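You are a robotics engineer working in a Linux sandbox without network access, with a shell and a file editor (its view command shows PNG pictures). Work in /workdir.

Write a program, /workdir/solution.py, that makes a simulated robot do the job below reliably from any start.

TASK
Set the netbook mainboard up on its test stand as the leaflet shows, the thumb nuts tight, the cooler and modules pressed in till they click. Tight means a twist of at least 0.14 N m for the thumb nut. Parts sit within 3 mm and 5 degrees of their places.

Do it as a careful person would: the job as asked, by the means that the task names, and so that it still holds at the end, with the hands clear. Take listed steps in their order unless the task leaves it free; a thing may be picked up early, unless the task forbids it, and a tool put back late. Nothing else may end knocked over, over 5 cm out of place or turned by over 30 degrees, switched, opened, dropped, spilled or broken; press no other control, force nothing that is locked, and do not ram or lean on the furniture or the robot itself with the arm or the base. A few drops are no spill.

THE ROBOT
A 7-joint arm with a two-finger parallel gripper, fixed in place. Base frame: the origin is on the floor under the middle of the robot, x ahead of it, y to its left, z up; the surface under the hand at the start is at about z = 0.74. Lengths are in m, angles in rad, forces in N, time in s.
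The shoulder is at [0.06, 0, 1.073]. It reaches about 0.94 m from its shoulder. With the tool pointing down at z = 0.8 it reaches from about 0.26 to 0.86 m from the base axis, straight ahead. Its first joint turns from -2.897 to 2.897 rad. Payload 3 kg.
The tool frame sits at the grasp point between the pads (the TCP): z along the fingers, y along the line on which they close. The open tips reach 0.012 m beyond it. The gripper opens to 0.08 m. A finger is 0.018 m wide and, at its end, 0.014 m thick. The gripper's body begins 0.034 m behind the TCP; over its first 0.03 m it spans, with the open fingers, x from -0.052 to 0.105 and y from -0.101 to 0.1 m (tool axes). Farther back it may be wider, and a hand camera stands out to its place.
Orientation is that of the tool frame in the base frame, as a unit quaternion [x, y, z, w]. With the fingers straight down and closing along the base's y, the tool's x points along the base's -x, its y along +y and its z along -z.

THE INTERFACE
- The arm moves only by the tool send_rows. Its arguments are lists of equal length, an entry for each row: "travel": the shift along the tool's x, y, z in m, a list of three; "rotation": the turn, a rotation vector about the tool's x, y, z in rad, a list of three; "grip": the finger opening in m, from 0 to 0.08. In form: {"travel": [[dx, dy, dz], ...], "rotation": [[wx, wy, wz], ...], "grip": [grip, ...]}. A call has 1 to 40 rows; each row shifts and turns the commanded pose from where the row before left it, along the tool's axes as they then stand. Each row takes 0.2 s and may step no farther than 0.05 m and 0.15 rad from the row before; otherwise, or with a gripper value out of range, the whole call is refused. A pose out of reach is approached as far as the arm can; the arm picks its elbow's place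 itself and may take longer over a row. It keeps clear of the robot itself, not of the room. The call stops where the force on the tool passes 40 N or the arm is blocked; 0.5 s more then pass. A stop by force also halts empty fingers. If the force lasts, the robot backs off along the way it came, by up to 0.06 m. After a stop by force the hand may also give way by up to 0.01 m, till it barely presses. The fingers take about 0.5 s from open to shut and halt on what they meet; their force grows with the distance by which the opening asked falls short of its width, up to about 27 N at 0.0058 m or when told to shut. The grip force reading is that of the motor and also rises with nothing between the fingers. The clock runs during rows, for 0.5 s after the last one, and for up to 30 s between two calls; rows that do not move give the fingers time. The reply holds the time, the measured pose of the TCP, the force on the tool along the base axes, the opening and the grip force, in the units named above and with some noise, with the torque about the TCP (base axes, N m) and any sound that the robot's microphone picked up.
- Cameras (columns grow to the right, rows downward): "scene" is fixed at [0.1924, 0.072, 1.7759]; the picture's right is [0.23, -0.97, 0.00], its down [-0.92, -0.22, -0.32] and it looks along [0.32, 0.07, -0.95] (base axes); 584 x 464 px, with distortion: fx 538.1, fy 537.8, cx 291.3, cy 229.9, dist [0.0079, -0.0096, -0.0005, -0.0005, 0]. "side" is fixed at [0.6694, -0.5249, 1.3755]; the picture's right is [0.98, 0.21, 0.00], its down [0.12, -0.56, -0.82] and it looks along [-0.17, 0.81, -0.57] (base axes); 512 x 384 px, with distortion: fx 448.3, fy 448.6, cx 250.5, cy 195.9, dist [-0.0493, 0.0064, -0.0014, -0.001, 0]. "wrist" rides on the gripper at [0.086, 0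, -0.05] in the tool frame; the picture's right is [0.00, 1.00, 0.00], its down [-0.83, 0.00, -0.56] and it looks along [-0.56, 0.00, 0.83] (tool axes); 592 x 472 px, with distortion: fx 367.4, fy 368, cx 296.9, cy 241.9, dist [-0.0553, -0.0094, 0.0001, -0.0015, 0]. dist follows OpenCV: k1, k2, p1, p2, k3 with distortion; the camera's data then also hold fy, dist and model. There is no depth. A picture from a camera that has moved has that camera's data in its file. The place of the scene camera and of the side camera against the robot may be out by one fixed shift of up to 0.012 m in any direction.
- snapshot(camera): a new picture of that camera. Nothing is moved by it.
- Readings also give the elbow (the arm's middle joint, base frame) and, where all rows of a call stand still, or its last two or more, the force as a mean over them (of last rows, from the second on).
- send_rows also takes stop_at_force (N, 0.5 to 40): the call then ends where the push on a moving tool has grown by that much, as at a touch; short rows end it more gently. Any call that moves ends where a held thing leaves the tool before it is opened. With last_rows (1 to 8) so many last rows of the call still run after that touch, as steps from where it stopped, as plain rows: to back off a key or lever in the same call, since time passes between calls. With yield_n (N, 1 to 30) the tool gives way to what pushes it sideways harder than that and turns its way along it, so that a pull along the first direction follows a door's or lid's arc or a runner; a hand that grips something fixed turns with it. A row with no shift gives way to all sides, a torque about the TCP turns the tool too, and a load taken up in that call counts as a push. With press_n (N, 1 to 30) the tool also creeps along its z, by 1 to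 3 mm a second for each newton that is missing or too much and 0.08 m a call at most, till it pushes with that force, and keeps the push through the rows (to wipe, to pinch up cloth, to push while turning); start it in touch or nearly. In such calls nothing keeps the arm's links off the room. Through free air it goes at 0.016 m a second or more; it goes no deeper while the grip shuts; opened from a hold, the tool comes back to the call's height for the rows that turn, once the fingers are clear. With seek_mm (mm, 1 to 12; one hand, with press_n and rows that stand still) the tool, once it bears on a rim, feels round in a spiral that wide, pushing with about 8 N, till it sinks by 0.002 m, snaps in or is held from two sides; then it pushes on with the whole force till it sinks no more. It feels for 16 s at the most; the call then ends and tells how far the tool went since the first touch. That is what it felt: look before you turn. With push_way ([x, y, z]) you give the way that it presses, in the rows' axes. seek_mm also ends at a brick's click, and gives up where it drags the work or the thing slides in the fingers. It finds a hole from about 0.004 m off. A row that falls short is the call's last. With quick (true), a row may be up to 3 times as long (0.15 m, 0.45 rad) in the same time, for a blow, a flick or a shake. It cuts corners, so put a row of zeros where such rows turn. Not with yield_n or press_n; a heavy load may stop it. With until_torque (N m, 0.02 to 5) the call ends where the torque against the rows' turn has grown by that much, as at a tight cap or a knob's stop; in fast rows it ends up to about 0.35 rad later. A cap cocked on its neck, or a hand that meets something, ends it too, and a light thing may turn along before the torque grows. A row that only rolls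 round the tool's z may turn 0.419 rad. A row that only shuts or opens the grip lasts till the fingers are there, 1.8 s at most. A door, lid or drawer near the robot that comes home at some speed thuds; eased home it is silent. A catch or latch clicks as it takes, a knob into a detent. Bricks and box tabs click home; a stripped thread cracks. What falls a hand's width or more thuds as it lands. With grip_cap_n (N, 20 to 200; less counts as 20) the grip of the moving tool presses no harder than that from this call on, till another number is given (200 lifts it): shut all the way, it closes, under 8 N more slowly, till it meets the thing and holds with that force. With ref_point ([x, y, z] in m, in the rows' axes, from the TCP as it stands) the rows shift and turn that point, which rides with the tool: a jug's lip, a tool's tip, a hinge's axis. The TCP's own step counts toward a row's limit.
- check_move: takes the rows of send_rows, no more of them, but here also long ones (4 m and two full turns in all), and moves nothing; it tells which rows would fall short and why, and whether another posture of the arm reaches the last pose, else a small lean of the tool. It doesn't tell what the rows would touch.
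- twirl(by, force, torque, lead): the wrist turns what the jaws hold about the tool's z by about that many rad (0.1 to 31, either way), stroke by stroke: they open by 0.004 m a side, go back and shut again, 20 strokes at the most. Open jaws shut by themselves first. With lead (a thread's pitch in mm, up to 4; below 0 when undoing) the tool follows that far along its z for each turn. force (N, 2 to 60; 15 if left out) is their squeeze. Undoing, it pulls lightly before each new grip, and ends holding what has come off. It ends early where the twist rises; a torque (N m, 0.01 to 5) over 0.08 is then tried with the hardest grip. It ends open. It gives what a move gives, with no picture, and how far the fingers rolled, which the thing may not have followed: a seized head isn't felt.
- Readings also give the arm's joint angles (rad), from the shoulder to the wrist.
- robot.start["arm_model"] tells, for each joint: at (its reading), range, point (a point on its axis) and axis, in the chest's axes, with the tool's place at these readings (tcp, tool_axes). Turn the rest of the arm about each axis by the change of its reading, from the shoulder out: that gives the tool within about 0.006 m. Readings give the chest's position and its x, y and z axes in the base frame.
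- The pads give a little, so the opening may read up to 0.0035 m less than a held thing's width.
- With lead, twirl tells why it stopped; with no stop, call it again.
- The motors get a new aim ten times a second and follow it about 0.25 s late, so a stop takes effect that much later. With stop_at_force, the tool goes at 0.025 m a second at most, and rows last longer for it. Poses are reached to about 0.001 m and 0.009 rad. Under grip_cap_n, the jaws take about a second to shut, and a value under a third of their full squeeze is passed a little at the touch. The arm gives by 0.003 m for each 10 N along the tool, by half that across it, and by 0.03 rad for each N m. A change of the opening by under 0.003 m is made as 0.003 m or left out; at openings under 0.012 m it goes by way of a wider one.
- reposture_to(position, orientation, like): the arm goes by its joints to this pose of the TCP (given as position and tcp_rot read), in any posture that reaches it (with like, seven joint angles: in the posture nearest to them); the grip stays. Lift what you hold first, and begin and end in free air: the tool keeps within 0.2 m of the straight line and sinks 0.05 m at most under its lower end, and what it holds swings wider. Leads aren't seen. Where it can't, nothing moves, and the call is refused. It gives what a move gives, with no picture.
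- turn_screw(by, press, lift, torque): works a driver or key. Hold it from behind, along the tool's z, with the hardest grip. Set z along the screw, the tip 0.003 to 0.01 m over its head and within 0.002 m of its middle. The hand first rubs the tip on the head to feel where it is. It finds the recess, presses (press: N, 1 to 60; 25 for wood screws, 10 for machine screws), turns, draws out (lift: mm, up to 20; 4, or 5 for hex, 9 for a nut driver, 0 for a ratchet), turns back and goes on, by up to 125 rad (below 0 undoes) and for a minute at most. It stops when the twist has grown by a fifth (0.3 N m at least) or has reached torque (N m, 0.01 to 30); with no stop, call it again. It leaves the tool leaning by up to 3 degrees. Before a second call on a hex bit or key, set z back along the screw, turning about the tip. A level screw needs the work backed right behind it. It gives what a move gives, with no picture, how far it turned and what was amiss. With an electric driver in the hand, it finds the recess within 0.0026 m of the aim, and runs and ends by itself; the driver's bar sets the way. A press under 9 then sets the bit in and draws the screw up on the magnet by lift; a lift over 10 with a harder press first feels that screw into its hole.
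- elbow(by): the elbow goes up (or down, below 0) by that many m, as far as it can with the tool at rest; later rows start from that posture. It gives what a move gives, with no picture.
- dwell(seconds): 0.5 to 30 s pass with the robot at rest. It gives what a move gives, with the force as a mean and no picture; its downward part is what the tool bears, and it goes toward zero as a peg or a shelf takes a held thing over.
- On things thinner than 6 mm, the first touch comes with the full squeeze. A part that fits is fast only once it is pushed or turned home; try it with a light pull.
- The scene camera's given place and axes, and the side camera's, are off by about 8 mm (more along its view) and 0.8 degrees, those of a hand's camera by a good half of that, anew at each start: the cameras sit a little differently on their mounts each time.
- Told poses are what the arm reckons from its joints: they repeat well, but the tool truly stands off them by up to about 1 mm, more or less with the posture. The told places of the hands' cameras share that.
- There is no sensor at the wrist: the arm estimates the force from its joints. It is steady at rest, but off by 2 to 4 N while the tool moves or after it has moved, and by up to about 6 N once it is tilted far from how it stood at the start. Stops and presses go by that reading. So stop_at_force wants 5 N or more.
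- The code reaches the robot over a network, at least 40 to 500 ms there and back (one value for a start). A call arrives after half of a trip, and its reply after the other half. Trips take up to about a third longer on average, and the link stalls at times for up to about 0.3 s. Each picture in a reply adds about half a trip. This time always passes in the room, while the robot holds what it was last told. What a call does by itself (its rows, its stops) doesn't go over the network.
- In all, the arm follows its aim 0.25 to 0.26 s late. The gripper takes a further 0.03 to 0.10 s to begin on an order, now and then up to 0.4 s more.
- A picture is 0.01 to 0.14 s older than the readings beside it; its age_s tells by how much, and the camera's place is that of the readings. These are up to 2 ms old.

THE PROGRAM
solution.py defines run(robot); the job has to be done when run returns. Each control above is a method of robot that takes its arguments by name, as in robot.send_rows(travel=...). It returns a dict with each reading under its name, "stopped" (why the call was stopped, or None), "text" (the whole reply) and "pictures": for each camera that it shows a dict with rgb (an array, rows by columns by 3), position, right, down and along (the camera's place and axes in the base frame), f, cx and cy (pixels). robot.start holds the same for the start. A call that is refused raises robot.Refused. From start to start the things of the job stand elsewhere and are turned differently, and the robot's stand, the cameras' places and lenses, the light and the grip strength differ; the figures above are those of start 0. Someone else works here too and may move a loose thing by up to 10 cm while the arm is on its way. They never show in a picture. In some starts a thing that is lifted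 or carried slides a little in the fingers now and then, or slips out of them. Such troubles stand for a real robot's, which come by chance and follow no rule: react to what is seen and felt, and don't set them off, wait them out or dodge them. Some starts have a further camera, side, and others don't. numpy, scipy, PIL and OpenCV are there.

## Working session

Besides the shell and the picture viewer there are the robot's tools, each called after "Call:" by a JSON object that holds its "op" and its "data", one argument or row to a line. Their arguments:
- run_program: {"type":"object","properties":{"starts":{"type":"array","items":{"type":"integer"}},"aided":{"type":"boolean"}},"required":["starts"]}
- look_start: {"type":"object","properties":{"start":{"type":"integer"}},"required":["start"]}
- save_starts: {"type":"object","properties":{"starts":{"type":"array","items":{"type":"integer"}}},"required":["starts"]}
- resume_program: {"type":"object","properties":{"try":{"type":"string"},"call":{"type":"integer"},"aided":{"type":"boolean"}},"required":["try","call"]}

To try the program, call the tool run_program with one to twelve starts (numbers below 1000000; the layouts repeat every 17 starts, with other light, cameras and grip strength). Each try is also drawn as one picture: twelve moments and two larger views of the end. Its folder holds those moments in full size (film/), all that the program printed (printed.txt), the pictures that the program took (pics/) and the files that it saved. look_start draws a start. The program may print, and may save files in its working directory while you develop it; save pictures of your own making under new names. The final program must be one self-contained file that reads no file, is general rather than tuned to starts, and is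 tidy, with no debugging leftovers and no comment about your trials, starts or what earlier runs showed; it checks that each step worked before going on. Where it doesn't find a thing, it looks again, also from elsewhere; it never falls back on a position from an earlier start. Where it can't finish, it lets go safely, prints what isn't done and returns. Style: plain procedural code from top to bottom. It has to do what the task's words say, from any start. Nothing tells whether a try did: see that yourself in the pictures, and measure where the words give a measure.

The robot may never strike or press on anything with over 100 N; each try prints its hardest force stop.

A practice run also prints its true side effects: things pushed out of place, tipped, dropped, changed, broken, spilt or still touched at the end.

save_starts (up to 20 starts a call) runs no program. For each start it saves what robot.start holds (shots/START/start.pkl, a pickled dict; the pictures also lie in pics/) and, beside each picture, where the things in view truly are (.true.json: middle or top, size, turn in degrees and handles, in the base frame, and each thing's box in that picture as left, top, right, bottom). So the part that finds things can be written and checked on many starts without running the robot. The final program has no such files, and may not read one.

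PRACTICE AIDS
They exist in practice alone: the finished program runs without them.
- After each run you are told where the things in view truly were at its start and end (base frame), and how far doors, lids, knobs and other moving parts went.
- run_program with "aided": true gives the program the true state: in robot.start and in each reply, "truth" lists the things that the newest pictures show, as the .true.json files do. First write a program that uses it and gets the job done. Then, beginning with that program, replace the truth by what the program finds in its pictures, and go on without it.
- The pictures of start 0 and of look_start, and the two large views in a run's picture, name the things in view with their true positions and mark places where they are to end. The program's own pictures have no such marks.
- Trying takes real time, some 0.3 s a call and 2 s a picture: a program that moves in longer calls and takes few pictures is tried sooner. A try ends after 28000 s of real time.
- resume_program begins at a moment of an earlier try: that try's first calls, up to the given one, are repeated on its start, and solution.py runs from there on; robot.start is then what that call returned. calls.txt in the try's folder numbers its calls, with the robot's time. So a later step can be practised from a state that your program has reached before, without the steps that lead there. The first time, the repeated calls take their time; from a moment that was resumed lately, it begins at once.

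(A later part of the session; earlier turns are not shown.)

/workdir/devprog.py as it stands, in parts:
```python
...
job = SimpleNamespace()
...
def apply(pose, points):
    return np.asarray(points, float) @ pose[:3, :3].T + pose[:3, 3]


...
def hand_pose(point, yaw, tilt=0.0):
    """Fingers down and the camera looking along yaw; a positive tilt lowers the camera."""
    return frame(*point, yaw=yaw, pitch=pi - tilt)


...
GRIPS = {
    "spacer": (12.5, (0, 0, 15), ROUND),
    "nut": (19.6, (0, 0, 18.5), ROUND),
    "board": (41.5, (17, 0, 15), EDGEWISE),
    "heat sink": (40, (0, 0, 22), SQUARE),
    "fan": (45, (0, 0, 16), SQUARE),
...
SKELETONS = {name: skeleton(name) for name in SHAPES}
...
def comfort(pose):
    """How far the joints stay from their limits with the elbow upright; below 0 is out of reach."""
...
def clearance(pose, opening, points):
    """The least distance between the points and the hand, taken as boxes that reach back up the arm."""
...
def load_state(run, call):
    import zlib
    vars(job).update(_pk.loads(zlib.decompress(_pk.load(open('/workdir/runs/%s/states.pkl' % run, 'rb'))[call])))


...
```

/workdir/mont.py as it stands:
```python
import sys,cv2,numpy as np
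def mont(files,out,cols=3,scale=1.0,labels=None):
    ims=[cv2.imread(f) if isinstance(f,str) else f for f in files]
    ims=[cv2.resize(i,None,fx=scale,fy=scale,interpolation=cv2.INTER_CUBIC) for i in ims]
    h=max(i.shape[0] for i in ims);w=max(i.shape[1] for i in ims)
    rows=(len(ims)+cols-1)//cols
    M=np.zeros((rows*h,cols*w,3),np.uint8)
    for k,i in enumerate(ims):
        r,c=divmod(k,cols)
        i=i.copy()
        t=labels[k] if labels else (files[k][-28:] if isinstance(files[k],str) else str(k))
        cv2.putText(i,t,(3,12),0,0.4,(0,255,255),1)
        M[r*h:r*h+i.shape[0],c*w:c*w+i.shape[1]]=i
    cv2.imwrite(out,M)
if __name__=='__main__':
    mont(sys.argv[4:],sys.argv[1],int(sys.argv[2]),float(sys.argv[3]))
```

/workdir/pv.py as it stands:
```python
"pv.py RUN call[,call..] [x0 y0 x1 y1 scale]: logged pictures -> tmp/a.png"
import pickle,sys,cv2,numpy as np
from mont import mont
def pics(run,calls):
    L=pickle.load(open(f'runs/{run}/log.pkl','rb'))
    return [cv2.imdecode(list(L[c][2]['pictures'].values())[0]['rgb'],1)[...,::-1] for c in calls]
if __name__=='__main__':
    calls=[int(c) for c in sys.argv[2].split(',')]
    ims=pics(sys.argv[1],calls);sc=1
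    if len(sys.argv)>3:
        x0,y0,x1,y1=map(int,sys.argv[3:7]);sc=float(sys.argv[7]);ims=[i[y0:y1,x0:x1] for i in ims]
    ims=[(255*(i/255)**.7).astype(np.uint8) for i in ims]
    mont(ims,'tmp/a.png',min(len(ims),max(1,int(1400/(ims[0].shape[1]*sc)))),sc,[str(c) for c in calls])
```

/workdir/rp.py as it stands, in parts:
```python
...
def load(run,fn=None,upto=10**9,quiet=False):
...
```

```bash
cd /workdir && cat > t10.py <<'E'
import builtins;pr=builtins.print
from devprog import *
import devprog as P,pickle
st=pickle.load(open('runs/024_start40/states.pkl','rb'));pr(list(st))
load_state('024_start40',178)
th=job.missing;pr(th.pose)
width,centre,yaws=GRIPS['board']
for tilt in (0,-.1,.1,-.2,.2,.3,-.3):
  for yaw in yaws:
    pose=th.pose@hand_pose((17,0,15+12.2*(np.cos(tilt)-1)+9*abs(np.sin(tilt))),yaw,tilt)
    pr(tilt,round(yaw,1),round(comfort(pose),2),[(t.name,round(clearance(pose,48,apply(t.pose,SKELETONS[t.name])),1)) for t in job.things if t is not th and clearance(pose,48,apply(t.pose,SKELETONS[t.name]))<10])
E
python3 t10.py; python3 pv.py 024_start40 142,144,146,148
```

```text
[46, 70, 89, 108, 131, 139, 157, 178, 197, 218, 239, 260, 281, 302]
[[  0.4   0.9   0.2 452. ]
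 [ -0.9   0.3   0.1 487.9]
 [  0.1  -0.2   1.  757.6]
 [  0.    0.    0.    1. ]]
0 1.6 0.84 [('rest', np.float64(-1.7))]
0 -1.6 0.84 [('rest', np.float64(-1.7))]
-0.1 1.6 0.79 [('rest', np.float64(-0.9))]
-0.1 -1.6 0.9 [('rest', np.float64(-1.0))]
0.1 1.6 0.9 [('rest', np.float64(-1.0))]
0.1 -1.6 0.79 [('rest', np.float64(-0.9))]
-0.2 1.6 0.76 [('rest', np.float64(-0.2))]
-0.2 -1.6 0.82 [('rest', np.float64(-0.6))]
0.2 1.6 0.82 [('rest', np.float64(-0.6))]
0.2 -1.6 0.76 [('rest', np.float64(-0.2))]
0.3 1.6 0.7 [('rest', np.float64(-0.5))]
0.3 -1.6 0.73 [('rest', np.float64(-0.2))]
-0.3 1.6 0.73 [('rest', np.float64(-0.2))]
-0.3 -1.6 0.7 [('rest', np.float64(-0.5))]
```

```bash
cd /workdir; ls; wc -l src/*.py; cat build
```

```text
__pycache__
ba1.pkl
ba1.py
base.py
build
dev.py
devprog.py
exp.py
geo.py
lay.py
m1.py
m2.py
m3.py
m4.py
mont.py
pics
prog.py
pv.py
rp.py
runs
shots
show.py
sl.py
sm.py
solution.py
src
src_old4
start0
t1.py
t10.py
t2.py
t3.py
t4.py
t5.py
t6.py
t7.py
t8.py
t9.py
tmp
vis.py
  132 src/a_base.py
   80 src/a_shapes.py
  179 src/b_arm.py
  190 src/c_see.py
   95 src/d_stand.py
  117 src/e_survey.py
  204 src/f_handle.py
  189 src/f_lost.py
  189 src/g_steps.py
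   16 src/z_run.py
 1391 total
#!/bin/bash
# ./build [final | RUN CALL]
cd /workdir; cat src/*.py > prog.py
if [ "$1" = final ]; then grep -v '# dbg$' prog.py > solution.py; else cat prog.py dev.py > solution.py; fi
if [ -n "$2" ]; then sed -i "s/^_RESUME = None/_RESUME = ('$1', $2)/" solution.py; fi
cat prog.py dev.py > devprog.py
python3 -m py_compile solution.py
```

```bash
cd /workdir; cat src/a_base.py src/a_shapes.py
```

```text
"""Sets the netbook mainboard up on its test stand. Lengths are in mm, angles in rad."""
from types import SimpleNamespace

import cv2
import numpy as np
from numpy import pi
from numpy.linalg import inv, norm
from scipy.ndimage import gaussian_filter
from scipy.optimize import least_squares
from scipy.spatial import ConvexHull
from scipy.spatial.transform import Rotation

UP = np.array([0.0, 0.0, 1.0])
SHOULDER = np.array([60.0, 0.0, 1073.0])
TABLE_HEIGHT = 740.0
PLATE_HEIGHT = 8.0

job = SimpleNamespace()


class Trouble(Exception):
    """A step did not work out."""


class Lost(Exception):
    """The job cannot go on."""


class Slipped(Trouble):
    """The held part has left the fingers."""


# ---------------------------------------------------------------- geometry

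def frame(x=0.0, y=0.0, z=0.0, yaw=0.0, pitch=0.0, roll=0.0):
    pose = np.eye(4)
    pose[:3, :3] = Rotation.from_euler("ZYX", [yaw, pitch, roll]).as_matrix()
    pose[:3, 3] = x, y, z
    return pose


def offset(values):
    """A pose from a shift and a rotation vector."""
    pose = np.eye(4)
    pose[:3, :3] = Rotation.from_rotvec(values[3:]).as_matrix()
    pose[:3, 3] = values[:3]
    return pose


def difference(start, end):
    """The shift and rotation vector that lead from one pose to another, in the first one's axes."""
    step = inv(start) @ end
    return np.r_[step[:3, 3], Rotation.from_matrix(step[:3, :3]).as_rotvec()]


def shifted(pose, shift):
    pose = pose.copy()
    pose[:3, 3] += shift
    return pose


def apply(pose, points):
    return np.asarray(points, float) @ pose[:3, :3].T + pose[:3, 3]


def unit(vector):
    return vector / (norm(vector, axis=-1, keepdims=True) + 1e-12)


def wrap(angle, middle=0.0):
    return (angle - middle + pi) % (2 * pi) - pi + middle


def heading(pose):
    """The yaw of a part or of the hand, read from its y axis."""
    return np.arctan2(-pose[0, 1], pose[1, 1])


def lean_of(pose):
    return np.arccos(np.clip(pose[2, 2], -1, 1))


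def bearing(point):
    return np.arctan2(point[1] - SHOULDER[1], point[0] - SHOULDER[0])


def hand_pose(point, yaw, tilt=0.0):
    """Fingers down and the camera looking along yaw; a positive tilt lowers the camera."""
    return frame(*point, yaw=yaw, pitch=pi - tilt)


def prism(outline, bottom, top):
    """A solid as two rings of corners; the outline runs counter-clockwise."""
    return np.array([[[x, y, z] for x, y in outline] for z in (bottom, top)], float)


def box(x, y, width, depth, bottom, top):
    return prism([(x + i * width / 2, y + j * depth / 2) for i, j in ((-1, -1), (1, -1), (1, 1), (-1, 1))], bottom, top)


def cylinder(x, y, radius, bottom, top):
    return prism([(x + radius * np.cos(a), y + radius * np.sin(a)) for a in np.arange(24) * pi / 12], bottom, top)


def patch(x, y, width, depth, level):
    """A flat face, which shows from above only."""
    return box(x, y, width, depth, level, level)[1]


def disc(x, y, radius, level):
    return cylinder(x, y, radius, level, level)[1]


def both_faces(solid):
    return [solid[1], solid[0, ::-1]]


def stood_up(*pieces):
    """Pieces that were drawn lying on their backs, raised to face along -y."""
    return [apply(frame(roll=pi / 2), piece) for piece in pieces]


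def card(height, notch, *faces):
    outline = [(-10, 0), (notch - 1, 0), (notch - 1, 3.5), (notch + 1, 3.5), (notch + 1, 0), (10, 0),
               (10, 7.3), (11, 7.3), (11, height), (-11, height), (-11, 7.3), (-10, 7.3)]
    return stood_up(*both_faces(prism(outline, -0.6, 0.6)), *faces)


def corners_of(shape):
    return np.vstack([piece.reshape(-1, 3) for piece in shape])


# ---------------------------------------------------------------- the things, each as solids and faces

STUDS = [(-66, -42), (66, -42), (-66, 42), (66, 42)]
SHAPES = {
    "spacer": [cylinder(0, 0, 6.5, 0.3, 12), *both_faces(cylinder(0, 0, 6.5, 0, 12)),
               *both_faces(cylinder(0, 0, 2.75, 0, 12))],
    "nut": [cylinder(0, 0, 10, 4.7, 13), *both_faces(cylinder(0, 0, 10, 4.7, 13)),
            *both_faces(cylinder(0, 0, 2.4, 0, 13)), disc(0, 0, 6, 0)[::-1]],
    "heat sink": [box(0, 0, 40, 40, 0, 22)] + [patch(0, y, 40, 2, 22) for y in np.linspace(-19, 19, 9)],
    "fan": [box(0, 0, 40, 40, 5, 15), disc(0, 0, 18.7, 15), disc(0, 0, 7.15, 15)]
           + [apply(frame(yaw=k * pi / 2), box(22.5, 0, 0, 16, 0, 13)) for k in range(4)],
    "board": [box(0, 0, 156, 108, -2, 0), box(-24, 0, 45, 45, 0, 7), box(14, 12, 6, 72.4, 0, 6),
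              box(35, 12, 6, 72.4, 0, 6), box(-24, 43, 25.2, 6.4, 0, 6), box(-24, -43, 25.2, 6.4, 0, 6),
              box(24, -44, 25.2, 6.4, 0, 6), box(-66, 0, 9.2, 14.5, 0, 6), box(60, 0, 8.8, 16, 0, 11)]
             + [disc(x, y, 6, 0) for x, y in STUDS],
    "memory module": stood_up(*both_faces(box(0, 15, 67.6, 30, -0.6, 0.6)), patch(-14.5, 19, 29.3, 12.4, 1.8),
                              patch(9, 19, 11, 16.5, 1.7), patch(24.3, 19, 11, 16.5, 1.7)),
    "drive card": card(42, 5, patch(0, 24.85, 19.7, 29.5, 2.4)),
    "radio card": card(30, -5, patch(0, 18.7, 19.5, 16.6, 2.4)),
    "fault display": card(34, 0, patch(0, 21, 19.7, 18, 2.4)),
    "boot stick": stood_up(box(0, 29, 16, 34, -3.5, 3.5), box(0, 6, 12, 12, -2.25, 2.25)),
    "clock battery": stood_up(cylinder(0, 18, 10.4, -2.4, 2.4), box(0, 4, 10, 8, -1.5, 1.5)),
    "rack": [box(0, 0, 92, 170, 0, 10)],
    "leaflet": [apply(frame(y=-40, roll=pi / 3), box(0, 50, 420, 100, 0, 0))],
    "rest": [box(0, 0, 156, 108, -24, -2)],
    "stand": [box(0, 0, 189, 149, -8, 0)] + [cylinder(x, y + 5, 2.5, 0, 20.4) for x, y in STUDS],
}
RACK_SLOTS = [("memory module", 0, 34), ("memory module", 0, 70), ("drive card", -26, -2), ("radio card", 26, -2),
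              ("fault display", -26, -38), ("boot stick", 26, -38), ("clock battery", 0, -72)]

# Where the fingers take a part: its width between them, the grasp point, and the hand's yaws against the part.
ROUND, SQUARE, EDGEWISE = np.arange(24) * pi / 12, np.arange(4) * pi / 2, (pi / 2, -pi / 2)
GRIPS = {
    "spacer": (12.5, (0, 0, 15), ROUND),
    "nut": (19.6, (0, 0, 18.5), ROUND),
    "board": (41.5, (17, 0, 15), EDGEWISE),
    "heat sink": (40, (0, 0, 22), SQUARE),
    "fan": (45, (0, 0, 16), SQUARE),
    "memory module": (67.6, (0, 0, 25), EDGEWISE),
    "drive card": (22, (0, 0, 34), EDGEWISE),
    "radio card": (22, (0, 0, 25), EDGEWISE),
    "fault display": (22, (0, 0, 27), EDGEWISE),
    "boot stick": (16, (0, 0, 37), EDGEWISE),
    "clock battery": (20.5, (0, 0, 22), EDGEWISE),
}


def new_thing(name, pose, fixed=False, slot=None):
    """A thing is fixed once it is fitted, and has strayed once it may lie in any way."""
    return SimpleNamespace(name=name, pose=pose, fixed=fixed, slot=slot, strayed=False)


def forget(thing):
    job.things = [other for other in job.things if other is not thing]


def is_card(thing):
    return any(thing.name == slot[0] for slot in RACK_SLOTS)


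def bounds(name):
    """The middle and the size of the box around a thing."""
    corners = corners_of(SHAPES[name])
    return (corners.max(0) + corners.min(0)) / 2, corners.max(0) - corners.min(0)


def skeleton(name):
    """Points along the edges of a thing, for judging the room around it."""
    if name == "leaflet":
        x, along = np.meshgrid(np.arange(-215, 216, 10), np.arange(0, 330, 10))
        return apply(frame(y=-40, roll=pi / 3), np.c_[x.ravel(), along.ravel(), 0 * x.ravel()])
    rings = [ring for piece in SHAPES[name] for ring in piece.reshape(-1, *piece.shape[-2:])]
    points = np.vstack([np.linspace(a, b, int(norm(b - a) / 3) + 2) for ring in rings
                        for a, b in zip(ring, np.roll(ring, 1, axis=0))])
    return points[np.unique(np.round(points / 2), axis=0, return_index=True)[1]]


SKELETONS = {name: skeleton(name) for name in SHAPES}
```

```bash
cd /workdir; cat src/b_arm.py src/c_see.py
```

```text
# ---------------------------------------------------------------- moving the arm

def note(reply):
    job.reading = reply
    job.tool = offset(np.r_[1000 * np.array(reply["position"]), Rotation.from_quat(reply["tcp_rot"]).as_rotvec()])
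    job.gap = 1000 * reply["finger_gap"]
    job.clicked = job.clicked or any(sound in str(reply.get("heard")) for sound in ("snap", "click"))


def is_holding(thing):
    return job.reading["finger_force"] > 8 and abs(job.gap - GRIPS[thing.name][0]) < 3


def send(poses, loaded=False, **options):
    """Runs the tool through the poses, one to a row. Tells whether it got through unstopped."""
    for first in range(0, len(poses), 40):
        batch = poses[first:first + 40]
        rows = np.array([difference(a, b) for a, b in zip([job.aim] + batch, batch)])
        note(job.robot.send_rows(travel=(rows[:, :3] / 1000).tolist(), rotation=rows[:, 3:].tolist(),
                                 grip=[job.opening / 1000] * len(rows), **options))
        job.aim = job.tool if job.reading["stopped"] else batch[-1]
        if job.held is not None and not is_holding(job.held):
            raise Slipped(f"the {job.held.name} slipped out of the fingers")
        if job.reading["stopped"]:
            return False
    if not loaded:
        # The joints stick a little, so one reading corrects the commanded pose only in part.
        error = difference(job.aim, job.tool)
        job.aim = job.aim @ offset(error * (1.0 if norm(error[:3]) > 2.5 else 0.25))
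    return True


def line(start, goal, step):
    change = difference(start, goal)
    count = int(max(norm(change[:3]) / step, norm(change[3:]) / 0.13)) + 1
    return [start @ offset(change * (k + 1) / count) for k in range(count)]


def move(goal, step=30.0, **options):
    return send(line(job.aim, goal, step), **options)


def set_fingers(opening):
    job.opening = opening
    send([job.aim], loaded=True)


def comfort(pose):
    """How far the joints stay from their limits with the elbow upright; below 0 is out of reach."""
    axis = pose[:3, 2]
    flange = pose[:3, 3] - 207 * axis - SHOULDER
    outward = unit(flange * [1, 1, 0])
    link = unit(outward - axis * (outward @ axis))
    for _ in range(4):
        wrist = flange - 88 * link
        span = norm(wrist)
        outward = unit(wrist * [1, 1, 0])
        bend = np.arccos(np.clip((392.8 ** 2 + span ** 2 - 326.6 ** 2) / (2 * 392.8 * span), -1, 1))
        dip = np.arctan2(-wrist[2], wrist @ outward) + bend + 0.2116
        forearm = outward * np.cos(dip) - UP * np.sin(dip)
        link = unit(forearm - axis * (forearm @ axis))
        link = link if link @ outward > 0 else -link
    roll = np.arccos(np.clip(np.cross(link, axis) @ np.cross(UP, outward), -1, 1))
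    pitch = np.arctan2(forearm @ link, forearm @ axis)
    spin = wrap(np.arctan2(link @ pose[:3, 1], -link @ pose[:3, 0]), -0.785)
    return min((716 - span) / 60, (span - 222) / 60, 0.9 - roll, pitch + 0.35, spin + 3.58, 1.98 - spin)


def stance(pose):
    """A hand pose as place, lean and spin, of which the spin follows the last joint."""
    lean = np.cross(-UP, pose[:3, 2])
    lean = unit(lean) * np.arcsin(min(norm(lean), 1.0))
    yaw = heading(offset(np.r_[0, 0, 0, -lean]) @ pose)
    return np.r_[pose[:3, 3], lean, wrap(yaw - bearing(pose[:3, 3]), 0.785)]


def sweep(start, goal):
    """Poses along a line that keeps off the robot's base and turns the hand the way its joint allows."""
    first, last = stance(start), stance(goal)
    nearest = min(340, norm((first[:3] - SHOULDER)[:2]), norm((last[:3] - SHOULDER)[:2]))
    turn = abs(last[6] - first[6]) + abs(wrap(bearing(last) - bearing(first))) + norm(last[3:6] - first[3:6])
    count = int(max(norm(last[:3] - first[:3]) / (40 if job.held is None else 14), turn / 0.13)) + 1
    poses = [start]
    for k in range(1, count + 1):
        now = first + (last - first) * k / count
        radial = (now[:3] - SHOULDER) * [1, 1, 0]
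        point = now[:3] + unit(radial) * max(0, nearest - norm(radial))
        pose = offset(np.r_[point, now[3:6]]) @ hand_pose((0, 0, 0), now[6] + bearing(point))
        poses += line(poses[-1], pose, 48)
    return poses[1:]


def obstacles(names=None, without=None):
    return np.vstack([np.zeros((0, 3))] + [apply(thing.pose, SKELETONS[thing.name]) for thing in job.things
                                           if thing is not without and (names is None or thing.name in names)])


def clearance(pose, opening, points):
    """The least distance between the points and the hand, taken as boxes that reach back up the arm."""
    x, y, z = apply(inv(pose), points).T
    finger = (-9.5, 9.5, opening / 2, opening / 2 + 15 + 0.75 * np.clip(-6 - z, 0, 16), 12.2)
    least = 99.0
    for x0, x1, y0, y1, front in (finger, (-24, 24, -1, 102, -34), (-33, 33, -1, 102, -55), (-53, 0, -1, 25, -42),
                                  (74, 111, -1, 15, -42), (0, 90, -1, 8, -62), (-50, 85, -1, 70, -105)):
        gaps = np.stack([np.maximum(x0 - x, x - x1), np.maximum(y0 - abs(y), abs(y) - y1), z - front])
        least = (norm(np.maximum(gaps, 0), axis=0) + np.minimum(gaps.max(0), 0)).min(initial=least)
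    return least


def ground(points, margin):
    """How high the table, or what stands on it, reaches within the margin around each point."""
    corner = points.reshape(-1, 3).min(0)[:2] - margin - 2
    cells = (points[..., :2] - corner).astype(int)
    heights = np.full(cells.reshape(-1, 2).max(0)[::-1] + margin + 2, job.table, np.float32)
    solids = [apply(thing.pose, piece.reshape(-1, 3)) for thing in job.things if thing.name != "leaflet"
              for piece in SHAPES[thing.name]]
    for solid in sorted(solids, key=lambda solid: solid[:, 2].max()):
        cv2.fillConvexPoly(heights, cv2.convexHull((solid[:, :2] - corner).astype(np.int32)), solid[:, 2].max())
    heights = cv2.dilate(heights, cv2.getStructuringElement(cv2.MORPH_ELLIPSE, (2 * margin + 1,) * 2))
    return heights[cells[..., 1], cells[..., 0]]


def finger_tips(opening):
    return np.array([[x, side * (opening / 2 + y), 12.2] for x in (-9, 9) for side in (-1, 1) for y in (0, 14)])


def underside():
    """The foremost points of the hand and of what it holds, in the hand's axes."""
    body = [[x, y, -34] for x in (-24, 24) for y in range(-100, 101, 20)]
    body += [[x, y, z] for x, z in ((-52, -43), (74, -55), (96, -43)) for y in (-14, 14)]
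    load = [] if job.held is None else [apply(job.hold, SKELETONS[job.held.name])]
    return np.vstack([finger_tips(job.opening), body] + load)


def raised(pose, level):
    return shifted(pose, UP * max(0, level - apply(pose, underside())[:, 2].min()))


def rise():
    move(raised(job.aim, job.table + 80), 8)


def plan_route(stops):
    """Up, along the stops and over what is in the way; a load stays low, so that it cannot fall far."""
    if job.held is None:
        stops = [raised(pose, job.table + 80) for pose in stops]
    track = [stops[0]] + [pose for a, b in zip(stops, stops[1:]) for pose in sweep(a, b)]
    if job.held is not None:
        places = np.array([pose[:3, 3] for pose in track])
        points = np.array([apply(pose, underside()) for pose in track])
        needed = places[:, 2] + (ground(points, 16) + 11 - points[..., 2]).max(1)
        needed[[0, -1]] = np.maximum(needed, places[:, 2])[[0, -1]]
        way = np.r_[0, np.cumsum(norm(np.diff(places[:, :2], axis=0), axis=1))]
        levels = (needed - 0.7 * np.maximum(abs(way - way[:, None]) - 8, 0)).max(1)
        track = [shifted(pose, UP * (level - pose[2, 3])) for pose, level in zip(track, levels)]
    climb = line(job.aim, track[0], 15 if job.held is None else 5)
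    return climb + [pose for a, b in zip(track, track[1:]) for pose in line(a, b, 48)]


def travel(goal):
    """Goes to a pose at or above the goal, drawing back from the leaflet on the way where need be."""
    routes = [plan_route([job.aim, goal])]
    for thing in job.things:
        for margin in (60, 110, 160) if thing.name == "leaflet" else ():
            via = [shifted(pose, -thing.pose[:3, 1] * max(0, apply(inv(thing.pose), pose[:3, 3])[1] + margin))
                   for pose in (job.aim, goal)]
            routes.append(plan_route([job.aim, *via, goal]))
    leaflet = obstacles(["leaflet"])
    route = max(routes, key=lambda poses: min([20] + [clearance(pose, 80, leaflet) for pose in poses]))
    if not send(route):
        log('travel stopped', job.reading["stopped"])  # dbg
        raise Trouble("the arm was stopped on its way")
    joints = job.reading["joint angles"]
    if abs(joints[2] * np.sin(joints[1])) > 0.15:
        note(job.robot.elbow(by=0.3))
        job.aim = job.tool
        move(route[-1])


# ---------------------------------------------------------------- pictures

COLOUR_BINS = (90, 90, 14)


def make_view(picture):
    axes = np.c_[picture["right"], picture["down"], picture["along"]]
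    told = offset(np.r_[1000 * np.array(picture["position"]), Rotation.from_matrix(axes).as_rotvec()])
    image = picture["rgb"].astype(np.float32)
    return SimpleNamespace(image=image, told=told, pose=told, dist=picture.get("dist", np.zeros(5)),
                           focal=np.array([picture["f"], picture.get("fy", picture["f"])]),
                           centre=np.array([picture["cx"], picture["cy"]]),
                           free=np.ones(image.shape[:2], np.float32), edges=edge_map(image))


def edge_map(image):
    """Sharp edges of any contrast as unit vectors at twice their angle, so that their sign drops out."""
    smooth = cv2.GaussianBlur(np.sqrt(image + 4), (0, 0), 0.7)
    slope = cv2.Scharr(smooth, -1, 1, 0) + 1j * cv2.Scharr(smooth, -1, 0, 1)
    detail = smooth - cv2.GaussianBlur(smooth, (0, 0), 2.5)
    edges = 1.5 * (slope * (cv2.Scharr(detail, -1, 1, 0) + 1j * cv2.Scharr(detail, -1, 0, 1))).sum(2)
    energy = (abs(slope) ** 2).sum(2)
    edges /= cv2.blur(cv2.dilate(energy, np.ones((5, 5))), (3, 3)) + 8 * np.median(energy) + 5
    return np.dstack([edges.real, edges.imag]).astype(np.float32)


def project(view, points):
    local = apply(inv(view.pose), points)
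    depth = np.maximum(local[..., 2], 1.0)
    x, y = local[..., 0] / depth, local[..., 1] / depth
    k1, k2, p1, p2, _ = view.dist
    r = np.minimum(x * x + y * y, 2.0)
    gain = 1 + r * (k1 + r * k2)
    return np.stack([x * gain + 2 * p1 * x * y + p2 * (r + 2 * x * x),
                     y * gain + 2 * p2 * x * y + p1 * (r + 2 * y * y)], -1) * view.focal + view.centre


def sample(image, pixels):
    return cv2.remap(image, pixels.astype(np.float32), None, cv2.INTER_LINEAR)


def look():
    """A picture of the hand's camera, with the fingers masked out."""
    view = make_view(job.robot.snapshot(camera="wrist")["pictures"]["wrist"])
    view.pose = view.told @ job.eye
    for side in (-1, 1):
        finger = [[x, side * (job.gap / 2 + y), z] for x in (-11 if job.held is None else 5, 11)
                  for y, z in ((0, 13.5), (16, 13.5), (29, -20), (29, -40), (0, -40))]
        pixels = project(view, apply(job.tool, finger)).astype(np.int32)
        cv2.fillConvexPoly(view.free, cv2.convexHull(pixels), 0)
    view.free = cv2.erode(view.free, np.ones((3, 3)), borderValue=0)
    return view


def cover(view, pieces, margin):
    """The pixels that some solids and faces cover, widened or narrowed by a margin."""
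    mask = np.zeros_like(view.free)
    for piece in pieces:
        cv2.fillConvexPoly(mask, cv2.convexHull(project(view, piece.reshape(-1, 3)).astype(np.int32)), 1)
    return (cv2.dilate if margin > 0 else cv2.erode)(mask, np.ones((2 * abs(margin) + 1,) * 2))


def colour_counts(view, mask):
    """Each pixel's bin by hue and lightness, and how often each bin occurs under the mask."""
    red, green, blue = np.moveaxis(np.log(cv2.blur(view.image, (3, 3)) + 12), -1, 0)
    bins = [25 * (red - green) + 45, 25 * (blue - green) + 45, 4 * green - 9]
    bins = np.ravel_multi_index([values.astype(int) for values in bins], COLOUR_BINS, mode="clip")
    counts = np.bincount(bins.ravel(), (mask * view.free).ravel(), np.prod(COLOUR_BINS))
    return bins, gaussian_filter(counts.reshape(COLOUR_BINS), (0.8, 0.8, 1.2)).ravel()


def learn_colours(thing, views):
    for view in views:
        mask = cover(view, [apply(thing.pose, piece) for piece in SHAPES[thing.name]], -1)
        job.colours[thing.name] = job.colours.get(thing.name, 0) + colour_counts(view, mask)[1].astype(np.float32)


def grid(pose, width, depth, step):
    """Points on the xy plane of a pose; rows run along its y."""
    x, y = np.meshgrid(np.arange(-width / 2, width / 2 + step / 2, step),
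                       np.arange(-depth / 2, depth / 2 + step / 2, step))
    return apply(pose, np.dstack([x, y, 0 * x]))


def best_rectangle(feature, step, width, depth):
    """Where a map is high within a rectangle and low around it: score, row and column, turn."""
    reach = int((np.hypot(width, depth) / 2 + 16) / step)
    y, x = np.mgrid[-reach:reach + 1, -reach:reach + 1] * step
    found = []
    for turn in np.radians(np.arange(0, 180, 3)):
        outside = np.maximum(abs(x * np.cos(turn) + y * np.sin(turn)) - width / 2,
                             abs(y * np.cos(turn) - x * np.sin(turn)) - depth / 2)
        inner, rim = outside < 0, (outside > 0) & (outside < 16)
        scores = cv2.filter2D(feature, -1, (inner / inner.sum() - rim / rim.sum()).astype(np.float32))
        found.append((scores.max(), np.unravel_index(scores.argmax(), scores.shape), turn))
    return max(found)


def outline(view, shape, pose, spacing):
    """Visible points on the outlines of a shape's pieces, with their normals in the picture."""
    points, normals = [np.zeros((1, 3))], [np.zeros((1, 2))]
    for piece in shape:
        corners = piece.reshape(-1, 3)
        pixels = project(view, apply(pose, corners)).astype(np.float32)
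        if piece.ndim == 2 and cv2.contourArea(pixels, oriented=True) > 0:
            continue
        hull = np.arange(len(piece)) if piece.ndim == 2 else cv2.convexHull(pixels, returnPoints=False).ravel()
        hull = np.r_[hull, hull[0]]
        sides = np.diff(pixels[hull], axis=0)
        way = np.r_[0, np.cumsum(norm(sides, axis=1) + 1e-6)]
        count = int(np.clip(way[-1] / spacing, 6, 600))
        stops = (np.arange(count) + 0.5) * way[-1] / count
        points.append(np.stack([np.interp(stops, way, corners[hull, k]) for k in range(3)], -1))
        normals.append(unit(sides[np.searchsorted(way, stops) - 1]) @ [[0, 1], [-1, 0]])
    points, normals = np.vstack(points), np.vstack(normals)
    seen = sample(view.free, project(view, apply(pose, points))[None])[0] > 0.99
    return points[seen], normals[seen]


def edge_strength(edges, pixels, normals):
    values = sample(edges, pixels)
    return values[..., 0] * (normals[..., 0] ** 2 - normals[..., 1] ** 2) + values[..., 1] * 2 * normals.prod(-1)


def search(views, shape, pose, reach, pivot=None):
    """Tries a grid of poses; reach holds the largest shifts and turns along the pivot's axes."""
    pivot = pose if pivot is None else pivot
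    density = max(view.focal[0] / norm(view.pose[:3, 3] - pose[:3, 3]) for view in views)
    step = max(1.5 / density, max(reach[:3]) / 12)
    size = norm(apply(inv(pivot) @ pose, corners_of(shape)), axis=1).max()
    counts = np.ceil(np.array(reach) / step * [1, 1, 1, size, size, size]).astype(int)
    spans = [np.linspace(-r, r, 2 * n + 1) for r, n in zip(reach, counts)]
    shifts = np.stack(np.meshgrid(*spans[:3]), -1).reshape(-1, 3) @ pivot[:3, :3].T
    maps = [cv2.GaussianBlur(view.edges * view.free[..., None], (0, 0), 0.5 * step * density) for view in views]
    best = -np.inf, pose
    for turn in np.stack(np.meshgrid(*spans[3:]), -1).reshape(-1, 3):
        turned = pivot @ offset(np.r_[0, 0, 0, turn]) @ inv(pivot) @ pose
        scores, count = np.zeros(len(shifts)), 1
        for view, edges in zip(views, maps):
            points, normals = outline(view, shape, turned, max(3, size * density / 12))
            if len(points):
                scores += edge_strength(edges, project(view, apply(turned, points) + shifts[:, None]), normals).sum(1)
                count += len(points)
        if scores.max() / count > best[0]:
            best = scores.max() / count, shifted(turned, shifts[scores.argmax()])
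    return best[1]


def nearest_edges(view, shape, pose, window):
    """For the points of an outline: the nearest edge across it, and how clear that edge is."""
    points, normals = outline(view, shape, pose, 3)
    if not len(points):
        return points, normals, normals, np.zeros(0)
    pixels = project(view, apply(pose, points))
    steps = np.arange(-4, 4.1, 0.25)[:, None]
    strength = np.maximum(edge_strength(view.edges, pixels + steps[..., None] * normals, normals), 0)
    likely = strength * np.exp(-0.5 * (steps / window) ** 2)
    peak = strength * (abs(steps - steps[likely.argmax(0), 0]) < 1.3) + 1e-9
    return points, normals, pixels + ((peak * steps).sum(0) / peak.sum(0))[:, None] * normals, likely.max(0)


def refine(views, shape, pose, slack, pivot=None):
    """Draws a pose onto the edges; slack tells how far it may be off. Gives it with the share that fits."""
    pivot = pose if pivot is None else pivot
    slack, values = np.array(slack, float), np.zeros(6)

    def posed(trial):
        return pivot @ offset(trial * slack) @ inv(pivot) @ pose

    def errors(trial):
        now = posed(trial)
        return np.concatenate([((project(view, apply(now, points)) - pixels) * normals).sum(1) * clear
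                               for view, points, normals, pixels, clear in pairs] + [0.1 * trial] * 30)

    for window in (2.5, 1.5, 1.5):
        pairs = [(view, *nearest_edges(view, shape, posed(values), window)) for view in views]
        values = least_squares(errors, values, loss="soft_l1", f_scale=0.3, xtol=1e-4, ftol=1e-4).x
    clear = np.concatenate([nearest_edges(view, shape, posed(values), 1.0)[3] for view in views])
    return posed(values), clear.sum() / (len(clear) + 8)


def locate(views, shape, pose, reach, turn):
    """The pose of a thing that stands near a guess, and how well it fits."""
    views = [view for view in views if len(outline(view, shape, pose, 6)[0]) > 3]
    if not views:
        return pose, 0.0
    pose = search(views, shape, pose, (reach, reach, 0, 0, 0, turn))
    return refine(views, shape, pose, (3, 3, 0.3, 0, 0, min(turn, 0.1)))
```

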